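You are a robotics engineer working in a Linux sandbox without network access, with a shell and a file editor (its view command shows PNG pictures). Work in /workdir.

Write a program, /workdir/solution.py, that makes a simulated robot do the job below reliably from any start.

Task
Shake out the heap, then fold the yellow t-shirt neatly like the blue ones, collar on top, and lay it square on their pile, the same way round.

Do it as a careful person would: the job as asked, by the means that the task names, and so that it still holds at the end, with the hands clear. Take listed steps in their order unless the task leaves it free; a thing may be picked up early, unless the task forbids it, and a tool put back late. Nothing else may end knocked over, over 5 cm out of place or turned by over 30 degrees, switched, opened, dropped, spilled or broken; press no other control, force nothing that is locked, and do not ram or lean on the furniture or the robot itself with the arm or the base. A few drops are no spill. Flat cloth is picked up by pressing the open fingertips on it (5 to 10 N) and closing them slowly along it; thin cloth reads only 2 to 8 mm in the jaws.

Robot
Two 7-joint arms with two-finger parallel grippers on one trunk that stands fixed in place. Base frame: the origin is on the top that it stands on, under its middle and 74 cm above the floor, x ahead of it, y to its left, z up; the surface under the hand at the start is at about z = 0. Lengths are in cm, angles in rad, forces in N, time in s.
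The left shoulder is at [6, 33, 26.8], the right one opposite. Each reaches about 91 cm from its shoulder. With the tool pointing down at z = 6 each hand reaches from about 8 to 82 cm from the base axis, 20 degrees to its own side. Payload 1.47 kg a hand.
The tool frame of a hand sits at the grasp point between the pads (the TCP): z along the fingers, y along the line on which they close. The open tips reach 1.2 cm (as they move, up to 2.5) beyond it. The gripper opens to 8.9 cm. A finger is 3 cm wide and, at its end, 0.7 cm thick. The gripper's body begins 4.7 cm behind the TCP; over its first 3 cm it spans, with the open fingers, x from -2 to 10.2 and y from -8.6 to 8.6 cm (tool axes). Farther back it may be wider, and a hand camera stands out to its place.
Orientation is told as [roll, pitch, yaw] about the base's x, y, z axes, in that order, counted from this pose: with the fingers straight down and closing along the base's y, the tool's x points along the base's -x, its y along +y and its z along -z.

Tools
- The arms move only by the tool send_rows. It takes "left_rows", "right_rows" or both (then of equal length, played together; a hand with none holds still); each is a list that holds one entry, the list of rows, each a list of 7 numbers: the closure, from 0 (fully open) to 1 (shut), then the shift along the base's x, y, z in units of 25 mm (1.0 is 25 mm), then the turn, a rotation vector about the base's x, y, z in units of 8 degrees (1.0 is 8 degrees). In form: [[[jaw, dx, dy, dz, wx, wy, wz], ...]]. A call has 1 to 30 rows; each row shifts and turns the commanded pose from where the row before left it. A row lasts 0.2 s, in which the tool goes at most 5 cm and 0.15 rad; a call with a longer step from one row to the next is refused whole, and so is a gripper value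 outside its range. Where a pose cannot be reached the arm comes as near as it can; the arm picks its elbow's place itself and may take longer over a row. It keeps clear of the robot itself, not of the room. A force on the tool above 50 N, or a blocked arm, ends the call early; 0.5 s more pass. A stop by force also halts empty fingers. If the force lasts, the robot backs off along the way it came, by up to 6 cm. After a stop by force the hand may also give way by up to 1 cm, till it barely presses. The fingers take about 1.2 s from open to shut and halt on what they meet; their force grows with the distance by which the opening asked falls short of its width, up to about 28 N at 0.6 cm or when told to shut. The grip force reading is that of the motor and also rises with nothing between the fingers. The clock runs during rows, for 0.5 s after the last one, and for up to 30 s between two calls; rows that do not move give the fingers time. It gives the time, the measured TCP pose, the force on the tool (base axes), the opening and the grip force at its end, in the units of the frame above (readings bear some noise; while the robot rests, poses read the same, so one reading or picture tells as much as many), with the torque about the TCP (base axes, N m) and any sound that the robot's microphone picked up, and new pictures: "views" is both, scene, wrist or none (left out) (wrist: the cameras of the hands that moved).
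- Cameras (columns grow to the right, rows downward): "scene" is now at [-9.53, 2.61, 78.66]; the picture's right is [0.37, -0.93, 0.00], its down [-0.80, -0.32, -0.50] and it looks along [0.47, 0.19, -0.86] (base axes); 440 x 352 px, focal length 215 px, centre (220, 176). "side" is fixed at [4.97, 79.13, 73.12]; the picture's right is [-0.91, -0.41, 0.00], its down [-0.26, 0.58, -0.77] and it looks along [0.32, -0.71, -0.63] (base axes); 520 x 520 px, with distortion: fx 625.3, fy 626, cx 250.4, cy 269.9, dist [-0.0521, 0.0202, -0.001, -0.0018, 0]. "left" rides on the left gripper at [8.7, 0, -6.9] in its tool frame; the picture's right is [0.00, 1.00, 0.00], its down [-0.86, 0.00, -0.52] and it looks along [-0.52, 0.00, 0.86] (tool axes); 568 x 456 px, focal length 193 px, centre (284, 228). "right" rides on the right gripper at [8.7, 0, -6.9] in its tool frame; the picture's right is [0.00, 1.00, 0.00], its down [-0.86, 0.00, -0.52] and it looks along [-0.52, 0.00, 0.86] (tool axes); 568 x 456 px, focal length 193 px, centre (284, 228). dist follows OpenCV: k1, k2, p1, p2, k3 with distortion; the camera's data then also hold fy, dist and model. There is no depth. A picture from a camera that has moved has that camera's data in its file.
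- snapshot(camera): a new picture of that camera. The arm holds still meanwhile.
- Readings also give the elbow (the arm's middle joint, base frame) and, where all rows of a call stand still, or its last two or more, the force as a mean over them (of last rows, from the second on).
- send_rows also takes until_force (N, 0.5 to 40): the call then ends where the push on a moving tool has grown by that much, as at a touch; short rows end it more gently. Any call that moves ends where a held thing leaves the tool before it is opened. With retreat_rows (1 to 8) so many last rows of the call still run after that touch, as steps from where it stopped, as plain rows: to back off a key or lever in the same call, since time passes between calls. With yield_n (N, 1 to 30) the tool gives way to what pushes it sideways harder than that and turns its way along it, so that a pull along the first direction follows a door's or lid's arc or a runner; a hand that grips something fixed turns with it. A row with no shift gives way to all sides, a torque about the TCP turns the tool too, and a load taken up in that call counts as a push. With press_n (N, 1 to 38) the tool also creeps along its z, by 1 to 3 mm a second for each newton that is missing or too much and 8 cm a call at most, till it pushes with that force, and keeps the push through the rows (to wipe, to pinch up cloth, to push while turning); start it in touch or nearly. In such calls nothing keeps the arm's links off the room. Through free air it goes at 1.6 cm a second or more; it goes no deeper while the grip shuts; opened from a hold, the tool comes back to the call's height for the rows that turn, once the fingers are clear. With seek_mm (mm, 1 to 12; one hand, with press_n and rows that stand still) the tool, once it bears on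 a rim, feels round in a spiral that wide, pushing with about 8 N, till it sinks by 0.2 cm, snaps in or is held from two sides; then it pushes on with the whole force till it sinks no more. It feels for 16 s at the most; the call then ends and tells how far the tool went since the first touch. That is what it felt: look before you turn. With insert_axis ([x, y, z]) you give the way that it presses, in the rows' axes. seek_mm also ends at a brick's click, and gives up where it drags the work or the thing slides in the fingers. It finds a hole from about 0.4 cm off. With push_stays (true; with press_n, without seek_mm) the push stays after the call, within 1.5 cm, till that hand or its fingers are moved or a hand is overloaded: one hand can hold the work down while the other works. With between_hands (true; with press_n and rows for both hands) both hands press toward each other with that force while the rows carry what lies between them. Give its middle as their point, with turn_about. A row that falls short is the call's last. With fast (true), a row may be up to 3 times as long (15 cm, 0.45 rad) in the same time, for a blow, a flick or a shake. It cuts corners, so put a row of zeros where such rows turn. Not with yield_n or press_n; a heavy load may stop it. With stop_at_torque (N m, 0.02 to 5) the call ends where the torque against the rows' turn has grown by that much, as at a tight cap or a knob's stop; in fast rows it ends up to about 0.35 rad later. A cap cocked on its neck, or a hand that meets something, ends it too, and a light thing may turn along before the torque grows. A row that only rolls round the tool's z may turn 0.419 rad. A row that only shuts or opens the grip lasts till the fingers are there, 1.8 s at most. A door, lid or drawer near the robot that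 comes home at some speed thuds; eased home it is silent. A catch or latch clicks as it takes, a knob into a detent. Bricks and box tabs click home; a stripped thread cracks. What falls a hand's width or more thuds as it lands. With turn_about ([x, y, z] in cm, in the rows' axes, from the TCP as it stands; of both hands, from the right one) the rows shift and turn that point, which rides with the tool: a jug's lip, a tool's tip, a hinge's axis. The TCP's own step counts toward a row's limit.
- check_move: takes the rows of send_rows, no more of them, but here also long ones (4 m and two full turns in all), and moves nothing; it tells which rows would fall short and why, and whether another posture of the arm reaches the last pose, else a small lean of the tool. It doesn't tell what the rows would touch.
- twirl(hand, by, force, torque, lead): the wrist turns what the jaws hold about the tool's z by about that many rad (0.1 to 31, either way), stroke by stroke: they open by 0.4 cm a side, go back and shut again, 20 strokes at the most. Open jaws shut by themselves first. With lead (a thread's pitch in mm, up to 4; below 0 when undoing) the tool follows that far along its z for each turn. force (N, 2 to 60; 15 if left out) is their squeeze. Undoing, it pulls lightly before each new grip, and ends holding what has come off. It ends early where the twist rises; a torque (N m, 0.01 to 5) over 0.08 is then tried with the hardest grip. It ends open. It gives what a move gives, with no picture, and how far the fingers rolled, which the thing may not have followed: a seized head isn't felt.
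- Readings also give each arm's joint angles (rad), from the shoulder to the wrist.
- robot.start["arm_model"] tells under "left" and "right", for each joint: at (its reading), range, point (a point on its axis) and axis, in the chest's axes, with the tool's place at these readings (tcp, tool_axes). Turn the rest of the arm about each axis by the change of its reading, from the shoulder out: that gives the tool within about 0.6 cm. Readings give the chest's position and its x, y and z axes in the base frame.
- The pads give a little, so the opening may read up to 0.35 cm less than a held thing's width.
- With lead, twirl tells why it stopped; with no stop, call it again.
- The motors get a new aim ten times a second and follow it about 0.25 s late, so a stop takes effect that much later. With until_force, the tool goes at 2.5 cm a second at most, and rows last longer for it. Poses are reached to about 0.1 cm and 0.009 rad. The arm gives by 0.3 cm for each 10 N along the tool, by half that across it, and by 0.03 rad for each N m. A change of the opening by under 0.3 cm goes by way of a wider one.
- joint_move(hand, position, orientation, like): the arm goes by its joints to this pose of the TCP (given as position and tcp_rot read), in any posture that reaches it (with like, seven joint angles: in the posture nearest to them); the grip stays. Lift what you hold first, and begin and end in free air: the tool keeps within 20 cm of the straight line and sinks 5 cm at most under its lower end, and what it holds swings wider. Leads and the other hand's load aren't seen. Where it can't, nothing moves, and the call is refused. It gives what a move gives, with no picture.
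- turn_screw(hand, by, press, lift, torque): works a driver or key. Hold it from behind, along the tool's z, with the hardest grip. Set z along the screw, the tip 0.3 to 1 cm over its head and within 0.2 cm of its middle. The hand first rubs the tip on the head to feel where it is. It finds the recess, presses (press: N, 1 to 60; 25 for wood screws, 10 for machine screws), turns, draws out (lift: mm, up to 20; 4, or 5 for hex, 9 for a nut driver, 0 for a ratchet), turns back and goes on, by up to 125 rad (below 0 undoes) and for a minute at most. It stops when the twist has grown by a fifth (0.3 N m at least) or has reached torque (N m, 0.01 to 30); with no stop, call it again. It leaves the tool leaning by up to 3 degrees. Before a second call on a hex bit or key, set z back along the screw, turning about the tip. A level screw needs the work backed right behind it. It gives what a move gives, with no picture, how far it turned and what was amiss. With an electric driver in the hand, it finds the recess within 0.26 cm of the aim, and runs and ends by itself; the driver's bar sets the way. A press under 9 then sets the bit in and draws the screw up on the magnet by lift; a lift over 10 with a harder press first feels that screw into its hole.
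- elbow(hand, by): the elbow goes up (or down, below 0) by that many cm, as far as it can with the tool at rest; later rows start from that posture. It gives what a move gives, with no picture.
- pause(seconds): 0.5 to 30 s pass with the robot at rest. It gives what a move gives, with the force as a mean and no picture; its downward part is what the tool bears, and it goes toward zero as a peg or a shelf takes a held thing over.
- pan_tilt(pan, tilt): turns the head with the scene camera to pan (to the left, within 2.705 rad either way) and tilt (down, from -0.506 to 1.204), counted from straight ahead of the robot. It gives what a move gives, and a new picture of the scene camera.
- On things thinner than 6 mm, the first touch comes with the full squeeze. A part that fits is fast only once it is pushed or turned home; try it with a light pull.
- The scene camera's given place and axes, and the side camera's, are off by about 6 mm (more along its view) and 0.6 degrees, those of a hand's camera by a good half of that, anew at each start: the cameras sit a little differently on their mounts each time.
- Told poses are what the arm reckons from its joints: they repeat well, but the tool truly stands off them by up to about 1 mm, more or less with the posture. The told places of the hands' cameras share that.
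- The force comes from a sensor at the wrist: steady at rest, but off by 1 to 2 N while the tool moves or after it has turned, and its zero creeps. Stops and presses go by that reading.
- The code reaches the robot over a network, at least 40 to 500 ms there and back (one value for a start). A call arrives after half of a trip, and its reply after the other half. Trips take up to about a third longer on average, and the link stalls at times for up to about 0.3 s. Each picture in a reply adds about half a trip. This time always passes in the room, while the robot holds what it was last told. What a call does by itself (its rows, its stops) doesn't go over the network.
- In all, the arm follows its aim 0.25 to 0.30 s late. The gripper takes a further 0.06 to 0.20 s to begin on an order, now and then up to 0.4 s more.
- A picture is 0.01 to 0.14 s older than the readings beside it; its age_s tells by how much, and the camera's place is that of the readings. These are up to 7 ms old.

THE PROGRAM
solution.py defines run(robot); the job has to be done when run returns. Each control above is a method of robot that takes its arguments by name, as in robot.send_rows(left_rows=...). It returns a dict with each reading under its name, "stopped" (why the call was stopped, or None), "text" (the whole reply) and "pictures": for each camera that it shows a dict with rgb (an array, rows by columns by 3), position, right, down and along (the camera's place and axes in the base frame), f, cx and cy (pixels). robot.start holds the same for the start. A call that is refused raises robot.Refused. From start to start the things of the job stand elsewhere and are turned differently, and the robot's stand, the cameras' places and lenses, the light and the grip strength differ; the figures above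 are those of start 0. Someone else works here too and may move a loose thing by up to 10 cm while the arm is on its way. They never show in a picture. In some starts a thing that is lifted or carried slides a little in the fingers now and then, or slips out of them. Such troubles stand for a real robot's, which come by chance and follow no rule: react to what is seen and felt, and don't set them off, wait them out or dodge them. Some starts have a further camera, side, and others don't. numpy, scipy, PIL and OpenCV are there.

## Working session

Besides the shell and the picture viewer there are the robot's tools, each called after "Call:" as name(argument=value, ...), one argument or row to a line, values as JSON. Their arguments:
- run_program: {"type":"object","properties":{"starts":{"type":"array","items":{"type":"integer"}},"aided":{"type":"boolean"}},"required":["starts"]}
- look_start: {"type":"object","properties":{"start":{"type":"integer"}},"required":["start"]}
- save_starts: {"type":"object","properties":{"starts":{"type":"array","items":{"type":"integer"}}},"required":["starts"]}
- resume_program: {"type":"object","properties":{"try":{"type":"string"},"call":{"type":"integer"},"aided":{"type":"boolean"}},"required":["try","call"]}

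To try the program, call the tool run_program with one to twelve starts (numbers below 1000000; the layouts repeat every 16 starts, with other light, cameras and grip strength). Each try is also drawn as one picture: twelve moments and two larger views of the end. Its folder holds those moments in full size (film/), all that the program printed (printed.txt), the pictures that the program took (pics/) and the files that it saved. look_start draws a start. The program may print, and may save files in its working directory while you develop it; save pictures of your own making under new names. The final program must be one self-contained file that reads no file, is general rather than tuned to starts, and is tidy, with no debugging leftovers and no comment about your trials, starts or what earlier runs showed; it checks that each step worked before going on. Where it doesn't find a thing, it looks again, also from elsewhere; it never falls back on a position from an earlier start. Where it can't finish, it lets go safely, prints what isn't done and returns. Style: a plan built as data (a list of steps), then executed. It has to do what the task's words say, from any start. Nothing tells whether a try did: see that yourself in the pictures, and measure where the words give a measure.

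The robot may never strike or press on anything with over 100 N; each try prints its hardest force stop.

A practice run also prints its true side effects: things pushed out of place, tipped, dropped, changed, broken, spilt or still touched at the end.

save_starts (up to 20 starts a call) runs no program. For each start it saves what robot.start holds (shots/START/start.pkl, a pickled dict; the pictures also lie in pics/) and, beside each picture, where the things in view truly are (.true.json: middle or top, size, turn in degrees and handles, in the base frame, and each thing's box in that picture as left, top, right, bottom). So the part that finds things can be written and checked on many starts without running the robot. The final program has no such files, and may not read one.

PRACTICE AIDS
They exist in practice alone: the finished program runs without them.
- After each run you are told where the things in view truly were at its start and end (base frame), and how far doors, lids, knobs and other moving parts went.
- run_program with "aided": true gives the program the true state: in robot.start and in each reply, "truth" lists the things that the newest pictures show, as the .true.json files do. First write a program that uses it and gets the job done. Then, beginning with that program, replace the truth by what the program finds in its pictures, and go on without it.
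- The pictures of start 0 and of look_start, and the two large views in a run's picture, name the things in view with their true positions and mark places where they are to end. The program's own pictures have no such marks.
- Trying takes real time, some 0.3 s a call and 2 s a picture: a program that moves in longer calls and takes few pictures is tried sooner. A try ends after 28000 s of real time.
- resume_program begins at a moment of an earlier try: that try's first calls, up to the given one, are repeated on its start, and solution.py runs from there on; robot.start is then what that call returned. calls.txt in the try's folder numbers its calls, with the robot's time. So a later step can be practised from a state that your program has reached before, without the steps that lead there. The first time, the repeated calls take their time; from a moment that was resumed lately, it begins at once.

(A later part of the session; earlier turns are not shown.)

```bash
cd /workdir && cat src/pics.py src/table.py
```

```text
# ---------------------------------------------------------------- pictures

CELL = 0.25
X_TOP, Y_LEFT, MAP_SHAPE = 85.0, 130.0, (420, 760)
BOARD_TOP, PILE_TOP, FOLDED_HEIGHT = 0.9, 4.8, 2.0
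NECKLINE = [(0.043, 0.0), (0.04, 0.04), (0.033, 0.08), (0.018, 0.12), (0.0, 0.153), (0.018, 0.18), (0.038, 0.21),
            (0.062, 0.26), (0.08, 0.3), (0.1, 0.35), (0.12, 0.4)]


def cells_to_xy(cells):
    """(column, row) of the table map to base x, y."""
    cells = np.asarray(cells, float)
    return np.stack([X_TOP - CELL * cells[..., 1], Y_LEFT - CELL * cells[..., 0]], -1)


MAP_XY = cells_to_xy(np.stack(np.meshgrid(np.arange(MAP_SHAPE[1]), np.arange(MAP_SHAPE[0])), -1))
MAP_X, MAP_Y = MAP_XY[..., 0], MAP_XY[..., 1]


def read(layer, xy):
    """The values of a map at base points."""
    xy = np.asarray(xy, float)
    rows = np.clip(np.rint((X_TOP - xy[..., 0]) / CELL), 0, MAP_SHAPE[0] - 1).astype(int)
    columns = np.clip(np.rint((Y_LEFT - xy[..., 1]) / CELL), 0, MAP_SHAPE[1] - 1).astype(int)
    return layer[rows, columns]


def distance_to(mask):
    return cv2.distanceTransform((~mask).astype(np.uint8), cv2.DIST_L2, 5) * CELL


def area(mask):
    return float(mask.sum()) * CELL ** 2


def within(xy, radius):
    return np.hypot(MAP_X - xy[0], MAP_Y - xy[1]) < radius


def morph(mask, operation, radius):
    size = 2 * int(round(radius / CELL)) + 1
    disc = cv2.getStructuringElement(cv2.MORPH_ELLIPSE, (size, size))
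    return cv2.morphologyEx(mask.astype(np.uint8), operation, disc) > 0


def patches(mask, least_area):
    """The connected patches of a mask that are at least so large, the largest first."""
    count, labels, stats, _ = cv2.connectedComponentsWithStats(mask.astype(np.uint8))
    areas = stats[:, cv2.CC_STAT_AREA] * CELL ** 2
    return [labels == i for i in sorted(range(1, count), key=lambda i: -areas[i]) if areas[i] >= least_area]


def largest(mask, least_area):
    """The largest patch of a mask with its holes filled, as a Shape, or None."""
    found = patches(morph(morph(mask, cv2.MORPH_CLOSE, 0.5), cv2.MORPH_OPEN, 0.25), least_area)
    return Shape(ndimage.binary_fill_holes(found[0])) if found else None


class Box:
    """A rectangle on the table, whose length runs along its axis."""

    def __init__(self, centre, angle, length, width):
        self.centre, self.angle, self.length, self.width = np.asarray(centre, float), angle, length, width
        self.axis = direction(angle)

    @classmethod
    def around(cls, points, about):
        """The smallest rectangle round some points, with its axis nearest to a heading."""
        centre, _, degrees = cv2.minAreaRect(np.asarray(points, np.float32))
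        angle = about + wrap(4 * (math.radians(degrees) - about)) / 4
        along, aside = cls(centre, angle, 0, 0).local(points)
        return cls(centre, angle, np.ptp(along), np.ptp(aside))

    def place(self, along, aside=0.0):
        return self.centre + np.multiply.outer(along, self.axis) + np.multiply.outer(aside, across(self.axis))

    def local(self, xy):
        away = np.asarray(xy) - self.centre
        return away @ self.axis, away @ across(self.axis)

    def mask(self, margin=0.0):
        along, aside = self.local(MAP_XY)
        return (abs(along) < self.length / 2 + margin) & (abs(aside) < self.width / 2 + margin)

    def seen_from(self, frame):
        """This box in the coordinates of another."""
        return Box(frame.local(self.centre), self.angle - frame.angle, self.length, self.width)

    def carried_by(self, frame):
        """The reverse of seen_from."""
        return Box(frame.place(*self.centre), self.angle + frame.angle, self.length, self.width)


class Shape:
    """A patch on the table map."""

    def __init__(self, mask):
        self.mask = mask
        self.points = MAP_XY[mask]
        self.area = area(mask)
        self.centre = self.points.mean(0)
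        contours, _ = cv2.findContours(mask.astype(np.uint8), cv2.RETR_EXTERNAL, cv2.CHAIN_APPROX_NONE)
        self.outline = cells_to_xy(max(contours, key=len)[:, 0])

    def extreme(self, way):
        return self.outline[np.argmax(self.outline @ way)]

    def outward(self, tip, radius=5.0):
        near = self.points[np.linalg.norm(self.points - tip, axis=1) < radius]
        return unit(tip - near.mean(0))

    def edge(self, frame, along=None, aside=None, side=1, band=1.2):
        """In a frame: how far out the outline lies to one side at a station, or toward one end at a distance aside."""
        u, w = frame.local(self.outline)
        fixed, where, free = (u, along, w) if aside is None else (w, aside, u)
        near = abs(fixed - where) < max(band, abs(fixed - where).min() + CELL)
        return float((side * free[near]).max())

    def follow(self, frame, later):
        """Where a frame that is fixed to this shape has gone in a later sight of it, whose outline is partly the same."""
        off = distance_to(later.mask & ~morph(later.mask, cv2.MORPH_ERODE, CELL))
        offsets = np.stack(frame.local(self.outline[::6]), -1)
        for span, tolerance in ((12.0, 1.6), (1.5, 0.8), (0.4, 0.6)):
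            dx, dy, turn = grid(*[np.linspace(-span, span, 17)] * 2, np.linspace(-span, span, 13) / 35)
            centres, angles = frame.centre + np.stack([dx, dy], -1), frame.angle + turn
            misses = np.minimum(read(off, places(centres, angles, offsets)) / tolerance, 1.0).mean(1)
            best = np.argmin(misses + 0.004 * np.hypot(dx, dy) + 0.1 * abs(turn))
            frame = Box(centres[best], angles[best], frame.length, frame.width)
        return frame

    def collar(self, size):
        """Where the outline fits a collar between two sloping shoulders: a Box whose axis points into the shirt, and
        the misfit in cm. `size` is the width of the shirt's body."""
        outside = distance_to(self.mask) - distance_to(~self.mask)
        half = size * np.array(NECKLINE)
        offsets = np.concatenate([half, half[1:] * [1, -1]])
        points = self.outline[::2]
        chords = np.roll(points, 10, axis=0) - np.roll(points, -10, axis=0)
        index, turn = grid(np.arange(len(points)), np.linspace(-0.2, 0.2, 9))
        angles = np.arctan2(-chords[index, 0], chords[index, 1]) + turn
        centres = points[index] - half[0, 0] * direction(angles).T
        gaps = read(outside, places(centres, angles, offsets))
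        weights = np.where(abs(offsets[:, 1]) < 0.22 * size, 1.0, 0.3)
        misfits = abs(gaps - np.median(gaps, axis=1, keepdims=True)) @ weights / weights.sum()
        best = np.argmin(misfits)
        return Box(centres[best], angles[best], 0.0, size), misfits[best]

    def looseness(self):
        """How far each point of the outline sticks out from the bulk."""
        bulk = morph(self.mask, cv2.MORPH_OPEN, 4.5)
        return read(distance_to(bulk if bulk.any() else within(self.centre, 1.0)), self.outline)


class View:
    """A picture laid onto a level plane as a map of the table, with its colours measured against the wood's."""

    def __init__(self, picture, z=0.5, on_hand=True):
        self.picture, self.on_hand = picture, on_hand
        away = np.dstack([MAP_XY, np.full(MAP_SHAPE, z)]) - np.asarray(picture["position"])
        depth = np.maximum(away @ np.asarray(picture["along"]), 1e-3)
        right, down = away @ np.asarray(picture["right"]) / depth, away @ np.asarray(picture["down"]) / depth
        u = (picture["cx"] + picture["f"] * right - 0.5).astype(np.float32)
        v = (picture["cy"] + picture["f"] * down - 0.5).astype(np.float32)
        rgb = np.asarray(picture["rgb"], np.float32)
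        self.seen = (u >= 0) & (u <= rgb.shape[1] - 1) & (v >= 0) & (v <= rgb.shape[0] - 1)
        if on_hand:
            self.seen &= (down < 0.14) | ((abs(right) < 0.34) & (down < 0.6))
        self.rgb = cv2.remap(rgb, u, v, cv2.INTER_LINEAR, borderMode=cv2.BORDER_REPLICATE)
        r, g, b = np.moveaxis(np.log(cv2.GaussianBlur(self.rgb, (0, 0), 0.8) + 8), 2, 0)
        self.table = self.seen & (MAP_X > 5) & (MAP_X < 65)
        self.yellow, self.blue, self.red, self.light = (
            layer - (np.median(layer[self.table]) if self.table.any() else 0.0)
            for layer in ((g - b) - 0.7 * (r - g), b - r, r - g, g))

    def at_height(self, z):
        return View(self.picture, z, self.on_hand)

    def shirt(self):
        """The yellow shirt with the print on it, or None. Glare pales the cloth, so it is judged by its surroundings."""
        clipped = np.clip((self.rgb[..., 0] - 235) / 15, 0, 1) * (self.yellow > 0.02) * (self.blue < 0.3)
        yellow = self.seen * (self.yellow + 0.5 * clipped * np.maximum(-self.red, 0.0))
        peak = cv2.dilate(cv2.GaussianBlur(yellow, (0, 0), 2.0), np.ones((13, 13)))
        cloth = largest((peak > 0.13) & (yellow > np.minimum(0.45 * peak, 0.2)), 40.0)
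        return cloth and largest(cloth.mask | self.print_on(cloth), 0.0)

    def print_on(self, shirt):
        """What is in sight of the white print on the shirt's front."""
        inside = morph(morph(shirt.mask, cv2.MORPH_CLOSE, 4.0), cv2.MORPH_ERODE, 0.5)
        return inside & (self.blue > 0.15) & (self.light > np.median(self.light[shirt.mask]))

    def creases(self, shirt, region):
        """The area of the shadows that creases cast in a region of the shirt."""
        cloth = morph(shirt.mask, cv2.MORPH_ERODE, 0.5) & (distance_to(self.print_on(shirt)) > 1.0)
        broad, fine = (cv2.GaussianBlur(self.light * cloth, (0, 0), blur)
                       / np.maximum(cv2.GaussianBlur(np.float32(cloth), (0, 0), blur), 1e-3) for blur in (8.0, 1.6))
        return area((broad - fine > 0.035) & region & cloth & morph(shirt.mask, cv2.MORPH_ERODE, 1.0))

    def blue_level(self):
        """How blue the bluest broad patch is."""
        return float(cv2.blur(np.where(self.seen, self.blue, 0.0), (33, 33)).max())

    def blue_shirts(self):
        """The blue cloth, told from the greyer board under it."""
        level = self.blue_level()
        if level < 0.5:
            return None
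        return largest(morph(self.seen & (self.blue > 0.84 * level), cv2.MORPH_OPEN, 0.5), 250.0)

    def shows_whole(self, shape):
        return read(distance_to(~self.seen), shape.outline).min() > 1.0

    def far_edge(self):
        """Where the table ends ahead, or None if that is not in view."""
        step = cv2.Sobel(self.light - self.blue, cv2.CV_32F, 0, 1, ksize=5)
        usable = morph(self.seen, cv2.MORPH_ERODE, 0.75) & (MAP_X > 50)
        scores = [np.median(row[ok]) if ok.sum() > 120 else 0.0 for row, ok in zip(step, usable)]
        return float(MAP_X[np.argmax(scores), 0]) if max(scores) > 8.0 else None

    def clutter(self):
        """Whatever is neither bare wood nor the yellow shirt."""
        def odd(layer):
            around = cv2.medianBlur(np.clip(128 + 100 * layer, 0, 255).astype(np.uint8), 21)
            return layer - (around - 128.0) / 100
        things = (odd(self.blue) > 0.1) | (odd(self.red) > 0.08) | (self.blue > 0.32)
        shirt = self.shirt()
        if shirt:
            things &= distance_to(shirt.mask) > 2.5
        return np.any([np.zeros(MAP_SHAPE, bool), *patches(things & self.seen & (MAP_X > 17), 2.0)], axis=0)


def find_pile(view, about):
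    """The board and the top blue shirt as Boxes whose axes point to the collar end; None if they are not in view."""
    top = view.at_height(PILE_TOP)
    shirts = top.blue_shirts()
    if shirts is None or not top.shows_whole(shirts):
        return None
    box = Box.around(shirts.outline, about)
    creases = morph(shirts.mask, cv2.MORPH_ERODE, 1.5) * np.clip(cv2.GaussianBlur(top.light, (0, 0), 4) - top.light - 0.02, 0, None)
    angle = max(box.angle + np.arange(4) * math.pi / 2,
                key=lambda a: creases[Box(box.centre + 6.0 * direction(a), a, 7.0, 12.0).mask()].sum())
    return find_board(view, shirts, PILE_TOP, angle), Box.around(shirts.outline, angle)


def find_board(view, load, load_height, about):
    """The Box of the board under a load: what shows of it beside the load, and the load's own footprint."""
    low = view.at_height(BOARD_TOP)
    eye = np.asarray(view.picture["position"])
    shrink = (eye[2] - load_height) / (eye[2] - BOARD_TOP)
    hidden = read(load.mask, eye[:2] + (MAP_XY - eye[:2]) * shrink)
    bare = low.seen & (low.blue > 0.28) & ~morph(hidden, cv2.MORPH_DILATE, 0.25) & (distance_to(load.mask) < 5.0)
    bare &= ~within(SHOULDER["left"], COLUMN_RADIUS)
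    return Box.around(largest(bare | load.mask, 0.0).outline, about)


# ---------------------------------------------------------------- room on the table

FOOT_RADIUS, MAST_RADIUS, EASY_REACH = 6.5, 5.5, 81.0
GRIP_SPREAD, END_BITE = 8.0, 3.0
FINGER_HALF, GYRATION = 1.5, 9.7


def places(centres, angles, offsets):
    """For each frame (centre, angle), where some (along, aside) offsets lie: frames x offsets x 2."""
    turned = np.exp(1j * np.asarray(angles))[..., None] * (np.asarray(offsets, float) @ [1, 1j])
    return np.asarray(centres)[..., None, :] + np.stack([turned.real, turned.imag], -1)


def rim(length, width, count=5):
    """Points all round a rectangle, in its own coordinates."""
    run = np.linspace(-0.5, 0.5, count)
    return [(length * a, width * b) for edge in (-0.5, 0.5) for s in run for a, b in ((edge, s), (s, edge))]


def grid(*ranges):
    return [values.ravel() for values in np.meshgrid(*ranges)]


def from_shoulder(hand, xy):
    return np.linalg.norm(xy - SHOULDER[hand], axis=-1)


def crowding(margins):
    """A cost that grows steeply as any margin, in cm, nears zero."""
    return np.exp(-np.clip(margins, -20.0, None) / 1.2).sum(0)


def grip_margins(grips):
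    """How much room the left and the right hand have for a pair of grips near the arms' columns."""
    left, right = grips[..., 0, :], grips[..., 1, :]
    return [from_shoulder("left", left) - 16.5, from_shoulder("right", right) - 16.5,
            from_shoulder("left", right) - 13.5, from_shoulder("right", left) - 13.5]


class Table:
    """The free room on the table, and where the work fits into it."""

    def __init__(self, wall, clutter, board, folded):
        self.wall, self.clutter, self.home, self.folded = wall, clutter, board, folded
        self.fixed = clutter | within((0, 0), MAST_RADIUS)
        for hand in HANDS:
            self.fixed |= within(SHOULDER[hand], FOOT_RADIUS)
        self.room = distance_to(self.fixed)
        self.length, self.body, self.span = 2.0 * folded.length, 1.65 * folded.width, 1.9 * folded.width
        beside = clutter & (MAP_X < wall - 3) & (MAP_Y < board.centre[1] - self.span)
        self.right_rim = float(MAP_Y[beside].max(initial=-24.0))
        self.lane = min(self.right_rim + 30.0, (self.right_rim + MAP_Y[board.mask()].min()) / 2)
        self.site = self.choose_site()

    def choose_site(self):
        """Where the shirt is spread, as a Box from collar to hem: in reach, and so that the pile can come up to it."""
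        x, y, angles = grid(self.wall - np.arange(3, 14, 0.5), np.arange(-15, 45, 1.0), np.radians(np.arange(-24, 7, 2)))
        hems, length = np.stack([x, y], -1), self.length

        def at_(*offsets):
            return places(hems, angles, offsets)

        sleeves = [(along - length, side * self.span / 2) for along in (7, 12, 17, 22) for side in (1, -1)]
        sides = [(-along, side * self.body / 2) for along in np.arange(0, length - 20, 4) for side in (1, -1)]
        top = [(0.3 * abs(aside) - length - 1.5, aside) for aside in np.linspace(-15, 15, 7)]
        room = distance_to(self.fixed | self.home.mask())
        fold = at_((-length / 2, 0))[:, 0]
        lane = np.sum((fold - SHOULDER["left"]) * direction(angles).T, -1) - FOOT_RADIUS - self.home.length
        margins = [read(room, at_(*sleeves, *sides, *top)).min(1) - 2.5, lane - 2.0,
                   self.wall - 2.5 - at_((0, self.body / 2), (0, -self.body / 2))[..., 0].max(1),
                   EASY_REACH - from_shoulder("right", at_((-END_BITE, -GRIP_SPREAD))[:, 0]),
                   *grip_margins(at_((END_BITE - length, GRIP_SPREAD), (END_BITE - length, -GRIP_SPREAD))),
                   *self.station_margins(at_((-length / 2 - self.home.length / 2 - 1.5, 0))[:, 0], angles)]
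        best = np.argmin(crowding(margins) + 0.3 * angles ** 2 + 0.001 * abs(y - 5))
        return Box(hems[best] - length / 2 * direction(angles[best]), angles[best], length, self.body)

    def station_margins(self, centres, angles):
        """The margins of the board at a station: its own, the pushing fingers' and those of the hands that load it."""
        board, near = self.home, END_BITE - self.folded.length / 2
        fingers = [(along, -board.width / 2 - 2 * FINGER_HALF - 1.0) for along in (-5, 0, 5)]
        return [read(self.room, places(centres, angles, rim(board.length, board.width))).min(-1) - 1.0,
                read(self.room, places(centres, angles, fingers)).min(-1),
                *grip_margins(places(centres, angles, [(near, GRIP_SPREAD), (near, -GRIP_SPREAD)]))]

    def choose_station(self, packet):
        """Where the board waits for the folded shirt: at its folded edge, on the robot's side."""
        gaps, asides, turns = grid(np.arange(1.0, 5, 0.5), np.arange(-7, 7.1, 0.5), np.arange(-0.2, 0.21, 0.04))
        gaps = gaps + abs(turns) * self.home.width / 2
        centres, angles = packet.place(-(packet.length + self.home.length) / 2 - gaps, asides), packet.angle + turns
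        costs = crowding(self.station_margins(centres, angles)) + 0.02 * (gaps - 2) ** 2 + 0.02 * asides ** 2 + 20 * turns ** 2
        best = np.argmin(costs)
        return Box(centres[best], angles[best], self.home.length, self.home.width)


class Pushes:
    """Plans how two fingertips push the board. A push is a steady glide (ahead + i * leftward, in the board's axes)
    with a steady turn; places are complex numbers here."""

    def __init__(self, table, in_the_way):
        self.board = table.home
        x, y = table.home.centre
        beyond = (MAP_X > table.wall) | (MAP_X < min(x - self.board.length, -3.0)) | (MAP_Y > y + self.board.length + 4)
        self.room = distance_to(table.fixed | in_the_way | beyond)

    @staticmethod
    def bend(turn):
        return np.exp(0.5j * turn) * np.sinc(turn / (2 * math.pi))

    def moved(self, place, angle, glide, turn, share=1.0):
        return place + np.exp(1j * angle) * glide * share * self.bend(turn * share), angle + turn * share

    def contact(self, glide, turn):
        """For pushes: the way pushed, in the board's axes; where the fingers' middle must be; whether it will hold."""
        way = np.exp(0.5j * math.pi * np.rint(np.angle(glide) / (math.pi / 2)))
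        half = np.where(abs(way.real) > 0.5, self.board.length, self.board.width) / 2
        ahead, aside = np.maximum((glide / way).real, 1e-6), (glide / way).imag
        offset = -(half * aside + GYRATION ** 2 * turn) / ahead
        return way, way * (1j * offset - half - FINGER_HALF), (abs(offset) < 5.0) & (abs(aside) < 0.3 * ahead)

    def costs(self, place, angle, glide, turn):
        """The cost of each push; nothing for a push that does not move."""
        way, hand, holds = self.contact(glide, turn)
        centres, angles = self.moved(*(v[:, None] for v in (place, angle, glide, turn)), np.linspace(0, 1, 17))

        def points(offsets):
            spots = centres[..., None] + np.exp(1j * angles)[..., None] * offsets[:, None, :]
            return np.stack([spots.real, spots.imag], -1)

        edge = np.array(rim(self.board.length, self.board.width, 7)) @ [1, 1j]
        fingers = hand[:, None] + way[:, None] * (np.array([-1j, 1j]) * JAW_SPAN / 2 - FINGER_HALF - 1.0)
        reach = from_shoulder("left", points(hand[:, None])[:, :, 0])
        margins = [read(self.room, points(edge[None]))[:, 1:].min((1, 2)), read(self.room, points(fingers)).min((1, 2)),
                   reach.min(1) - 17.5, EASY_REACH - 6 - reach.max(1)]
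        costs = 1.0 + 0.01 * abs(glide) + 2.0 * turn ** 2 + 0.03 * abs((hand / way).imag) + 5 * crowding(1.5 * np.array(margins))
        return np.where(abs(glide) < 1e-6, 0.0, np.where(holds, costs, np.inf))

    def first(self, board, goal):
        """The first (glide, turn) of the best way to a goal in three pushes at most, or None."""
        quarters, lengths, bends = grid(np.arange(4), [3, 6, 10, 14, 19, 25, 33], [-0.04, -0.02, -0.01, 0, 0.01, 0.02, 0.04])
        glides, turns = np.append(1j ** quarters * lengths, 0), np.append(lengths * bends, 0)
        start, end = ((np.full(len(turns), box.centre @ [1, 1j]), np.full(len(turns), box.angle)) for box in (board, goal))
        after, before = self.moved(*start, glides, turns), self.moved(*end, glides, turns, -1.0)
        opening, closing = self.costs(*start, glides, turns), self.costs(*before, glides, turns)
        i, j = grid(np.flatnonzero(opening < 30), np.flatnonzero(closing < 30))
        turn = wrap(before[1][j] - after[1][i])
        glide = (before[0][j] - after[0][i]) * np.exp(-1j * after[1][i]) / self.bend(turn)
        usable = np.flatnonzero(self.contact(glide, turn)[2] & (abs(glide) > 1.0))
        i, j, glide, turn = i[usable], j[usable], glide[usable], turn[usable]
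        totals = opening[i] + self.costs(after[0][i], after[1][i], glide, turn) + closing[j]
        if totals.min(initial=np.inf) > 30:
            return None
        best = np.argmin(totals)
        trace("push plan", totals[best].round(2), np.round([glides[i[best]], glide[best], glides[j[best]]], 1), np.round([turns[i[best]], turn[best], turns[j[best]]], 2))
        return (glides[i[best]], turns[i[best]]) if opening[i[best]] else (glide[best], turn[best])
```

```bash
cd /workdir && cat src/job.py
```

```text
# ---------------------------------------------------------------- looking, pinching, spreading

Grip = namedtuple("Grip", "spot inward yaw")
PRESS = 9.0
LOOK_HEIGHTS = (42.0, 45.0, 48.0)
SEARCH = [(36, 15), (36, 50), (36, -15), (22, 80), (55, 15), (18, 5), (55, 60)]
AGAIN, ANEW = "the same step again", "from the heap"


class Job:
    """The robot and what it knows so far."""

    def __init__(self, robot):
        self.robot, self.arms = robot, Arms(robot)
        self.table = self.view = self.shirt = self.doubted = None
        self.holder, self.handovers, self.end_to_take = "right", 1, None
        self.lays, self.refusals = 0, Counter()
        self.frame = self.framed = self.packet = None
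        self.board = self.top_shirt = self.load = None
        self.pile_out = False

    def picture(self, hand):
        reply = self.robot.snapshot(camera=hand)
        trace_truth(reply)
        return View(reply["pictures"][hand])

    def parked(self, hand, beside):
        """A place where a hand is out of the other's way and sight."""
        y = max(beside[1] + 38.0, 50.0) if hand == "left" else min(beside[1] - 42.0, -18.0)
        return Pose([32.0, y, 38.0], SIDE[hand] * 0.7, 0.0)

    def look(self, centre, hand="left", height=42.0, nod=0.2, back=8.0, alone=False):
        """A view from above; the other hand goes aside unless it is to be left alone."""
        spot = between(hand, [min(centre[0] - back, self.arms.wall - 14.0), centre[1]], 24.0, 54.0)
        goals = {hand: Pose(at(spot, height), wound(hand, spot, 0.0), 0.0, nod)}
        if not alone:
            goals[OTHER[hand]] = self.parked(OTHER[hand], spot)
        self.arms.travel(goals)
        return self.picture(hand)

    def see_shirt(self, centre, z=0.5):
        """Looks where the shirt should be, and elsewhere if it is not all in view there."""
        for centre in [centre, *SEARCH]:
            for height in LOOK_HEIGHTS:
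                view = self.look(centre, height=height).at_height(z)
                shirt = view.shirt()
                if shirt is None:
                    break
                if view.shows_whole(shirt) or height == LOOK_HEIGHTS[-1]:
                    self.view, self.shirt = view, shirt
                    return shirt
                centre = shirt.centre
        raise Setback("the yellow shirt is not to be seen")

    def shows_front(self):
        return area(self.view.print_on(self.shirt)) > 15.0

    def grip(self, hand, spot, inward, closing, later=(), **wishes):
        return Grip(spot, inward, self.arms.best_yaw(hand, spot, closing, later, **wishes))

    def still_there(self, hand, spot):
        """Whether the hovering hand sees the shirt's outline near a spot as it was seen before. A doubt is dropped
        where a fresh look from above has led to the same spot."""
        view = self.picture(hand)
        near = view.seen & self.view.seen & within(spot, 5.5)
        cloth = near & self.shirt.mask & (distance_to(self.view.yellow < 0.2) > 1.5)
        if not cloth.any() or (self.doubted is not None and np.linalg.norm(spot - self.doubted) < 2.0):
            self.doubted = None
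            return True
        alike = view.yellow > np.median(view.yellow[cloth]) - 0.15
        gone, come = area(cloth & ~alike), area(near & alike & (distance_to(self.shirt.mask) > 2.0))
        trace("hover", hand, gone, come)
        self.doubted = spot if gone > 6.0 or come > 10.0 else None
        return self.doubted is None

    def pinch(self, grips, floor=0.0):
        """Presses the half open fingertips on the cloth and shuts them along it. The finger that is farther in stays
        on its spot, so that the other one scoops the edge and the rest of the shirt is not drawn along."""
        arms = self.arms

        def opened(grip, z):
            closing = across(direction(grip.yaw))
            start = grip.spot - (1 - PINCH_JAW) * JAW_SPAN / 2 * (closing @ grip.inward) * closing
            return Pose(at(start, floor + z), grip.yaw, PINCH_JAW)

        def shut(hand, z):
            return arms.skimming(hand, Pose(at(grips[hand].spot - 0.2 * grips[hand].inward, floor + z), grips[hand].yaw, 1.0))

        arms.travel({h: opened(g, 13.0) for h, g in grips.items()}, height=floor + 13.0)
        hand = next(iter(grips))
        if not self.still_there(hand, grips[hand].spot):
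            raise Setback("the shirt is no longer where it was seen", AGAIN)
        for _ in range(3):
            arms.follow([{h: opened(g, 4.0) for h, g in grips.items()}], touching=True)
            unloaded, depths = {h: arms.push_back(h) for h in grips}, dict.fromkeys(grips, 0.4)

            def pressing():
                return {h: arms.skimming(h, opened(g, -depths[h])) for h, g in grips.items()}

            for rows in (3, 1, 1, 1):
                arms.follow([{**pressing(), "rows": rows}], touching=True)
                lacking = {h: PRESS - (arms.push_back(h) - unloaded[h]) for h in grips}
                depths = {h: depths[h] + 0.06 * lacking[h] for h in grips}
                if max(lacking.values()) < 4.0:
                    break
            arms.follow([pressing(), {**{h: shut(h, 0.25 - depths[h]) for h in grips}, "rows": 7},
                         {**{h: shut(h, 0.35 - depths[h]) for h in grips}, "rows": 3}], touching=True)
            grips = {h: g._replace(spot=g.spot + g.inward) for h, g in grips.items() if not arms.holds(h)}
            if not grips:
                return
            trace("missed", list(grips))
            arms.follow([arms.shifted(grips, [0.0, 0.0, 1.2], jaw=PINCH_JAW)], touching=True)
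        raise Setback("the fingers did not catch the cloth", AGAIN)

    def carry(self, path, **options):
        """Follows a path with cloth in the hands that it moves, and makes sure that they still have it."""
        went_through = self.arms.follow(path, touching=True, **options)
        if not all(self.arms.holds(h) for h in HANDS if h in path[0]):
            raise Setback("the cloth slipped out of the fingers")
        return went_through

    def let_go(self, hands, jaw=0.55):
        self.arms.follow([self.arms.shifted(hands, jaw=jaw)], touching=True)
        self.arms.follow([self.arms.shifted(hands, [0.0, 0.0, 9.0])])

    def put_down(self, hands):
        """Lowers whatever these hands hold, opens them and lifts them clear."""
        arms = self.arms
        for hand in hands:
            if arms.holds(hand) and arms.pose[hand].p[2] > 14.0:
                arms.follow([{hand: arms.pose[hand].but(p=at(arms.pose[hand].p, 14.0))}], touching=True)
        arms.follow([arms.shifted(hands, jaw=0.3)], touching=True)
        arms.follow([{h: arms.pose[h].but(p=at(arms.pose[h].p, max(arms.pose[h].p[2], 18.0))) for h in hands}], touching=True)

    def stroke_out(self, ways, z, length=3.0):
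        """Lets go while each hand moves on its way, so that the trailing finger turns down the edge that was in the jaws."""
        arms = self.arms
        path = [{h: arms.skimming(h, Pose(at(arms.pose[h].p[:2] + along * way, height), arms.pose[h].yaw, 0.72))
                 for h, way in ways.items()} for along, height in ((0.5, z + 0.3), (0.5 + length, z), (0.5 + length, z + 9.0))]
        arms.follow([{**path[0], "rows": 3}, {**path[1], "rows": 3}, path[2]], touching=True)

    def shake(self, hands, by):
        here, there = self.arms.shifted(hands), self.arms.shifted(hands, np.array(by))
        self.carry([there, there, here, here] * 2, step=14.5, fast=True)

    def take_pair(self, tips, bite, end, angle):
        """Pinches two tips of the outline, closing along the line between them, for a spread that ends at a place and heading."""
        line = tips["left"] - tips["right"]
        turn, half = wrap(angle - heading(line)), np.linalg.norm(line) / 2 * direction(angle)
        grips = {}
        for hand, tip in tips.items():
            inward = -self.shirt.outward(tip)
            later = [(at(stop + SIDE[hand] * half, 5.0), turn) for stop in (end, np.array([self.table.wall - 48.0, end[1]]))]
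            grips[hand] = self.grip(hand, tip + bite * inward, inward, heading(line), later)
        self.pinch(grips)

    def spread(self, start, end, drop, slack):
        """Lifts the shirt in both hands, draws it taut, shakes it and lays it down: the end that hangs lowest, by
        `drop`, touches the table below `start`, and the hands go on to `end`."""
        self.lays += 1
        way = unit(end - start)
        bar = Bar(self.arms)
        angle = heading(across(way) * np.sign(way[0]))
        aloft = np.array([self.table.wall - 33.0, (start[1] + end[1]) / 2])
        path = bar.to(at((bar.middle[:2] + aloft) / 2, 28.0), width=min(max(bar.width - 1.0, 25.0), slack))
        self.carry(path + bar.to(at(aloft, drop + 7.0), angle))
        self.carry(bar.to(width=self.table.length + 12.0), step=0.4, until_force=1.5)
        bar = Bar(self.arms)
        trace("taut", bar.width)
        self.carry(bar.to(width=bar.width - 0.6))
        self.shake(HANDS, [9.0, 0.0, 0.0])
        left_over = max(drop + 1.0 - np.linalg.norm(end - start), 0.0)
        self.carry(bar.to(at(start, drop + 4.0)) + bar.to(at(start + 6.0 * way, drop - 3.0))
                   + bar.to(at(end - 3.0 * way, 4.0 + left_over)) + bar.to(at(end, 1.5 + left_over / 3)), step=4.0)

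    def worst(self, check, flaws, leniency):
        """The worst of some flaws, each given as a share of what is allowed, or None if all pass. Each refusal widens
        the limits of that check a little."""
        worst = max(flaws, key=flaws.get)
        trace("JUDGE", check, self.refusals[check], {k[-22:]: round(float(v), 2) for k, v in flaws.items()})
        if flaws[worst] <= 1.0 + leniency * self.refusals[check]:
            return None
        self.refusals[check] += 1
        return worst


# ---------------------------------------------------------------- the steps: finding things


def survey(job):
    """Finds the heap, the wall, the pile and whatever else lies on the table."""
    pictures = job.robot.start["pictures"]
    found = [View(pictures[name], 3.0, name in HANDS).shirt() for name in ("scene", *HANDS) if name in pictures]
    found = [shape for shape in found if shape]
    job.see_shirt(max(found, key=lambda shape: shape.area).centre if found else SEARCH[0])
    views, y = [job.view], job.shirt.centre[1]
    for x, aside in ((44.0, 0.0), (50.0, 20.0), (55.0, 35.0)):
        views.append(job.look([x, max(y, 5.0) + aside], height=44.0, back=0.0))
        wall = views[-1].far_edge()
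        if wall:
            break
    else:
        raise Setback("the far edge of the table is not to be seen")
    job.arms.wall = wall
    glimpses = [shape.centre for shape in (view.at_height(PILE_TOP).blue_shirts() for view in views) if shape]
    see_pile(job, glimpses[0] if glimpses else np.array([20.0, y + 55.0]), 0.0)
    clutter = np.any([view.clutter() for view in views], axis=0)
    clutter &= ~np.any([patch for patch in patches(clutter, 0.0) if (patch & job.board.mask()).any()] + [job.board.mask()], axis=0)
    folded = Box(job.top_shirt.centre, job.top_shirt.angle, job.top_shirt.length + 1.0, job.top_shirt.width + 1.0)
    job.table = Table(wall, clutter, job.board, folded)
    trace("table", wall, job.table.right_rim, job.table.lane, fmt(job.table.site), fmt(folded))
    keep("survey", views[0], [], None, [corners(job.table.site), corners(job.board)], extra=job.table.fixed)


def see_pile(job, centre, about):
    """Looks at the pile from above, and for it elsewhere if it is not where it should be."""
    for centre in [centre, *SEARCH[::-1]]:
        for _ in range(3):
            view = job.look(centre, height=44.0, nod=0.12, back=0.0)
            shirts = view.at_height(PILE_TOP).blue_shirts()
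            if shirts is None:
                break
            found = find_pile(view, about)
            if found and np.linalg.norm(shirts.centre - centre) < 7.0:
                job.board, job.top_shirt = found
                trace("pile", fmt(job.board), fmt(job.top_shirt))
                keep("pile", view.at_height(PILE_TOP), [], shirts, [corners(b) for b in found])
                return
            centre = shirts.centre
    raise Setback("the pile is not to be seen")


# ---------------------------------------------------------------- the steps: from heap to flat

NEAR_RIGHT, NEAR_LEFT = unit([-0.5, -1.0]), unit([-0.5, 1.0])
MOST_LAYS = 7


def start_anew(job, reason, end=None):
    """The Setback that has the shirt taken up again. `end` points to a corner that is known to lie free, as the right
    hand would take it: a shirt that this hand holds by its left sleeve comes to lie on its front."""
    job.handovers, job.end_to_take = 2 if end is None else 1, end
    return Setback(reason, make_room)


def pick_up(job):
    """One hand takes the loose end of the heap, or the corner that was chosen for it."""
    shirt, end = job.see_shirt(job.shirt.centre, 1.0), job.end_to_take
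    easy = {h: (abs(from_shoulder(h, shirt.outline) - 49.0) < 29.0) & (from_shoulder(OTHER[h], shirt.outline) > 12.0) for h in HANDS}
    barred = (read(job.table.room, shirt.outline) < 2.5) | ~(easy["left"] | easy["right"])
    for hand in HANDS[::-1]:
        best = np.argmax((shirt.looseness() if end is None else shirt.outline @ (end * [1, -SIDE[hand]])) - 100.0 * barred)
        if easy[hand][best]:
            break
    job.holder, job.lays, job.refusals["flat"] = hand, 0, 0
    tip, out = shirt.outline[best], shirt.outward(shirt.outline[best])
    keep("heap", job.view, [tip, tip - 2 * out], shirt)
    job.arms.travel({OTHER[hand]: job.parked(OTHER[hand], max(tip, hanging_place(job)[0], key=lambda xy: -SIDE[hand] * xy[1]))})
    job.pinch({hand: job.grip(hand, tip - 2.0 * out, -out, heading(out) + math.pi / 2, strictness=0.5)})


def hanging_place(job):
    """Where one hand holds the shirt up, and the way along which it then trails it."""
    y = min(job.table.right_rim + 26.0, 32.0)
    return np.array([job.table.wall - 36.0, y]), direction(-0.55 if job.holder == "right" else 0.6)


def shake_out(job):
    """The shirt is held up till it hangs free, and shaken."""
    hand, arms = job.holder, job.arms
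    spot, way = hanging_place(job)
    now = arms.pose[hand]
    yaws = [wound(hand, spot, heading(way) + turn) for turn in (0.0, math.pi)]
    yaw = min(yaws, key=lambda yaw: abs(yaw - now.yaw) + 10 * (abs(yaw - bearing(hand, spot)) > ROLL_RANGE))
    job.carry([arms.shifted([hand], [0.0, 0.0, max(12.0 - now.p[2], 2.0)]),
               {hand: Pose(at(spot, job.table.length + 10.0), yaw, 1.0)}])
    job.shake([hand], [0.0, 0.0, -8.0])
    arms.raise_elbow(hand)


def take_lowest(job):
    """The hanging shirt is trailed on the table, and the other hand takes the corner that hung lowest."""
    holder, taker, arms = job.holder, OTHER[job.holder], job.arms
    spot, way = hanging_place(job)
    length = job.table.length

    def trail(*stops):
        job.carry([{holder: arms.pose[holder].but(p=at(spot + along * way, z))} for along, z in stops], step=4.0)
        for aside in (8.0, 2.0):
            view = job.look(spot + [0.0, SIDE[taker] * aside], taker, height=38.0, alone=True).at_height(1.0)
            if view.shirt():
                job.view, job.shirt = view, view.shirt()
                tip = job.shirt.extreme(-way)
                return tip, np.linalg.norm(tip - arms.pose[holder].p[:2])
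        raise Setback("the trailing shirt is not to be seen")

    tip, apart = trail((-2.0, length + 6.0), (4.0, length - 1.0), (27.0, length - 25.0))
    if apart < 23.0:
        tip, apart = trail((35.0, length - 37.0))
    if apart < 21.0 or from_shoulder(taker, tip) > EASY_REACH:
        job.carry([{holder: arms.pose[holder].but(p=at(spot + 8.0 * way, 12.0))}])
        raise start_anew(job, "the lowest corner cannot be taken")
    out = unit(job.shirt.outward(tip) - way)
    keep("line", job.view, [tip, tip - 2 * out], job.shirt)
    turn = wrap(math.pi / 2 - heading(-SIDE[taker] * way))
    later = [(at([job.table.wall - 44.0, job.table.lane + SIDE[taker] * length / 2], 5.0), turn)]
    job.pinch({taker: job.grip(taker, tip - 2.0 * job.shirt.outward(tip), -out, heading(out) + math.pi / 2, later, strictness=0.5)})
    job.handovers -= 1
    if job.handovers > 0:
        job.put_down([holder])
        arms.travel({holder: job.parked(holder, spot)})
        job.holder = taker
        return shake_out
    high, line = arms.pose[holder].p, arms.pose[taker].p - arms.pose[holder].p
    level = high[:2] + unit(line[:2]) * (np.linalg.norm(line) - 1.0)
    job.carry([{taker: arms.pose[taker].but(p=at(between(taker, level, 20.0, EASY_REACH - 3.0), high[2] - 2.0))}])


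def lay_corner_to_corner(job):
    """Held by two opposite corners, the shirt lies down as a triangle, with its collar edge free."""
    end, job.lays = np.array([job.table.wall - 44.0, job.table.lane]), 0
    job.spread(end + 33.0 * direction(-0.12), end, 0.66 * job.table.length, 0.92 * job.table.length)
    job.let_go(HANDS)
    job.see_shirt(end + [14.0, 0.0])
    keep("diag", job.view, [], job.shirt)
    if hem_corners(job):
        job.lays += 1
        return lay_by_hem


def sleeve_tips(job):
    """The tips of the sleeves, by the hand that takes each. The collar is on the triangle's far side after the first
    lay, and toward the robot after any other."""
    shirt, body = job.shirt, job.table.body
    collar = Box([shirt.extreme(-AHEAD)[0] + 2.0, shirt.centre[1]], 0.0, 0.0, body)
    if job.lays <= 1:
        collar, misfit = shirt.collar(body)
        trace("collar", fmt(collar), round(misfit, 2), shirt.area)
        if misfit > 0.4 or collar.axis[0] > 0.3:
            raise start_anew(job, "the collar does not lie free", AHEAD)
    along, aside = collar.local(shirt.outline)
    barred = (np.hypot(along, aside) > 0.88 * body) | (read(job.table.room, shirt.outline) < 2.2)
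    right, left = sorted((shirt.outline[np.argmax(side * aside - 0.27 * along - 100.0 * barred)] for side in (1, -1)), key=lambda tip: tip[1])
    if left[1] - right[1] < 10.0 or max(from_shoulder("left", left), from_shoulder("right", right)) > EASY_REACH + 2.0:
        raise start_anew(job, "the sleeves cannot both be taken", AHEAD)
    return {"left": left, "right": right}


def lay_by_sleeves(job):
    """Held by both sleeves and laid toward the robot, the shirt has its hem open on the far side."""
    if job.lays >= MOST_LAYS:
        raise start_anew(job, "the shirt will not lie open", NEAR_RIGHT)
    table = job.table
    job.see_shirt(job.shirt.centre)
    tips = sleeve_tips(job)
    keep("sleeves", job.view, list(tips.values()), job.shirt)
    y = min(table.lane, table.right_rim + 25.0)
    end = np.array([V["sleeve_end"], y])
    job.take_pair(tips, V["sleeve_bite"], end, math.pi / 2)
    job.spread(np.array([table.wall - 12.0, y]), end, table.length - V["sleeve_drop"], 0.85 * table.length)
    job.let_go(HANDS)


def hem_corners(job):
    """The two far corners, if the shirt ends there as squarely and as wide as its hem does."""
    shirt, body = job.shirt, job.table.body
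    tips = {h: shirt.extreme(direction(SIDE[h] * 0.7)) for h in HANDS}
    line = tips["left"] - tips["right"]
    hem = Box((tips["left"] + tips["right"]) / 2, heading(line) - math.pi / 2, body, np.linalg.norm(line))
    beyond = hem.local(MAP_XY)[0]
    cloth, square = shirt.mask & (beyond > -body / 2), hem.mask() & (beyond < 0.0)
    likeness = area(cloth & square) / area(cloth | square)
    trace("hem", round(hem.width, 1), round(likeness, 2), round(shirt.area))
    return tips if 0.75 * body < hem.width < 1.12 * body and likeness > 0.8 and shirt.area > 0.75 * body ** 2 else None


def lay_by_hem(job):
    """Held by the hem and laid away from the robot, the shirt lies flat on its front."""
    site = job.table.site
    if job.lays > MOST_LAYS:
        raise start_anew(job, "the shirt will not lie smooth", NEAR_RIGHT)
    job.see_shirt([site.centre[0] - 2.0, job.shirt.centre[1]])
    tips = hem_corners(job)
    keep("open", job.view, list((tips or {}).values()), job.shirt)
    if job.shows_front():
        raise start_anew(job, "the shirt lies with its front up", NEAR_LEFT)
    if tips is None:
        raise Setback("the hem does not lie open", lay_by_sleeves)
    end = site.place(site.length / 2 - 2.0)
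    job.take_pair(tips, V["hem_bite"], end, site.angle + math.pi / 2)
    job.spread(site.place(1.5 - site.length / 2), end, site.length - 4.5, job.table.body)
    if V["hem_z"] is None: return job.let_go(HANDS)
    job.stroke_out({h: unit(SIDE[h] * across(site.axis) + V["hem_way"] * site.axis) for h in HANDS}, V["hem_z"])


def check_flat(job):
    """The shirt has to lie back up and smooth, collar toward the robot, with its sleeves, sides and corners out."""
    site = job.table.site
    shirt = job.see_shirt(site.centre)
    frame = frame_of(shirt, site.angle)
    job.frame, job.framed = frame, shirt
    trace("flat", fmt(frame), "site", fmt(site), round(shirt.area))
    keep("flat", job.view, [], shirt, [corners(frame)])
    if job.shows_front():
        raise start_anew(job, "the shirt lies with its front up", NEAR_LEFT)
    (along, aside), half, sides = frame.local(shirt.outline), frame.width / 2, (1, -1)
    corner = min((along + side * aside).max() for side in sides)
    waist = min(shirt.edge(frame, along=u, side=side, band=0.4) for u in np.linspace(0.0, 0.43, 8) * frame.length for side in sides)
    sleeve = min((side * aside)[along < 0.0].max() for side in sides)
    lower_body = Box(frame.place(0.2 * frame.length - 1.0), frame.angle, 0.6 * frame.length - 2.0, site.width + 4.0)
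    of_outline = {"a corner of the hem is turned in": (frame.length / 2 + half - corner) / 1.85,
                  "a side is drawn in": (half - waist) / 0.95,
                  "a sleeve is turned in": (half + 5.1 - sleeve) / 3.0,
                  "the shirt lies narrow": (site.width - frame.width) / 2.5}
    of_lay = {"the shirt is creased": job.view.creases(shirt, lower_body.mask()) / 16.0,
              "the shirt lies short": (site.length - frame.length) / 2.2,
              "the shirt lies out of place": max(np.linalg.norm(frame.centre - site.centre) / 3.5, abs(frame.angle - site.angle) / 0.14)}
    flaw = job.worst("flat", {**of_outline, **of_lay}, 0.2)
    if flaw:
        raise Setback(flaw, lay_by_sleeves if max(of_outline.values()) > 1.0 else lay_by_hem)


def frame_of(shirt, about):
    """The Box of the flat shirt's body, from the tips of the collar to the hem."""
    frame = Box.around(shirt.outline, about)
    frame = Box(frame.centre, about, frame.length, frame.width)
    for _ in range(4):
        along, aside = frame.local(shirt.outline)
        tips = [np.argmin(along + 100.0 * (abs(side * aside - 6.0) > 4.5)) for side in (1, -1)]
        collar = along[tips].mean()
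        hem = np.mean([shirt.edge(frame, aside=offset) for offset in (-6.0, -3.0, 0.0, 3.0, 6.0)])
        stations = collar + np.linspace(0.55, 0.92, 10) * (hem - collar)
        edges = {side: np.array([shirt.edge(frame, along=u, side=side, band=0.5) for u in stations]) for side in (1, -1)}
        middles = (edges[1] - edges[-1]) / 2
        slope, offset = np.polyfit([*stations, *[collar] * 6], [*middles, *[aside[tips].mean()] * 6], 1)
        middle = (collar + hem) / 2
        frame = Box(frame.place(middle, offset + slope * middle), frame.angle + slope, hem - collar,
                    float(np.median(edges[1] + edges[-1])))
    return frame
```

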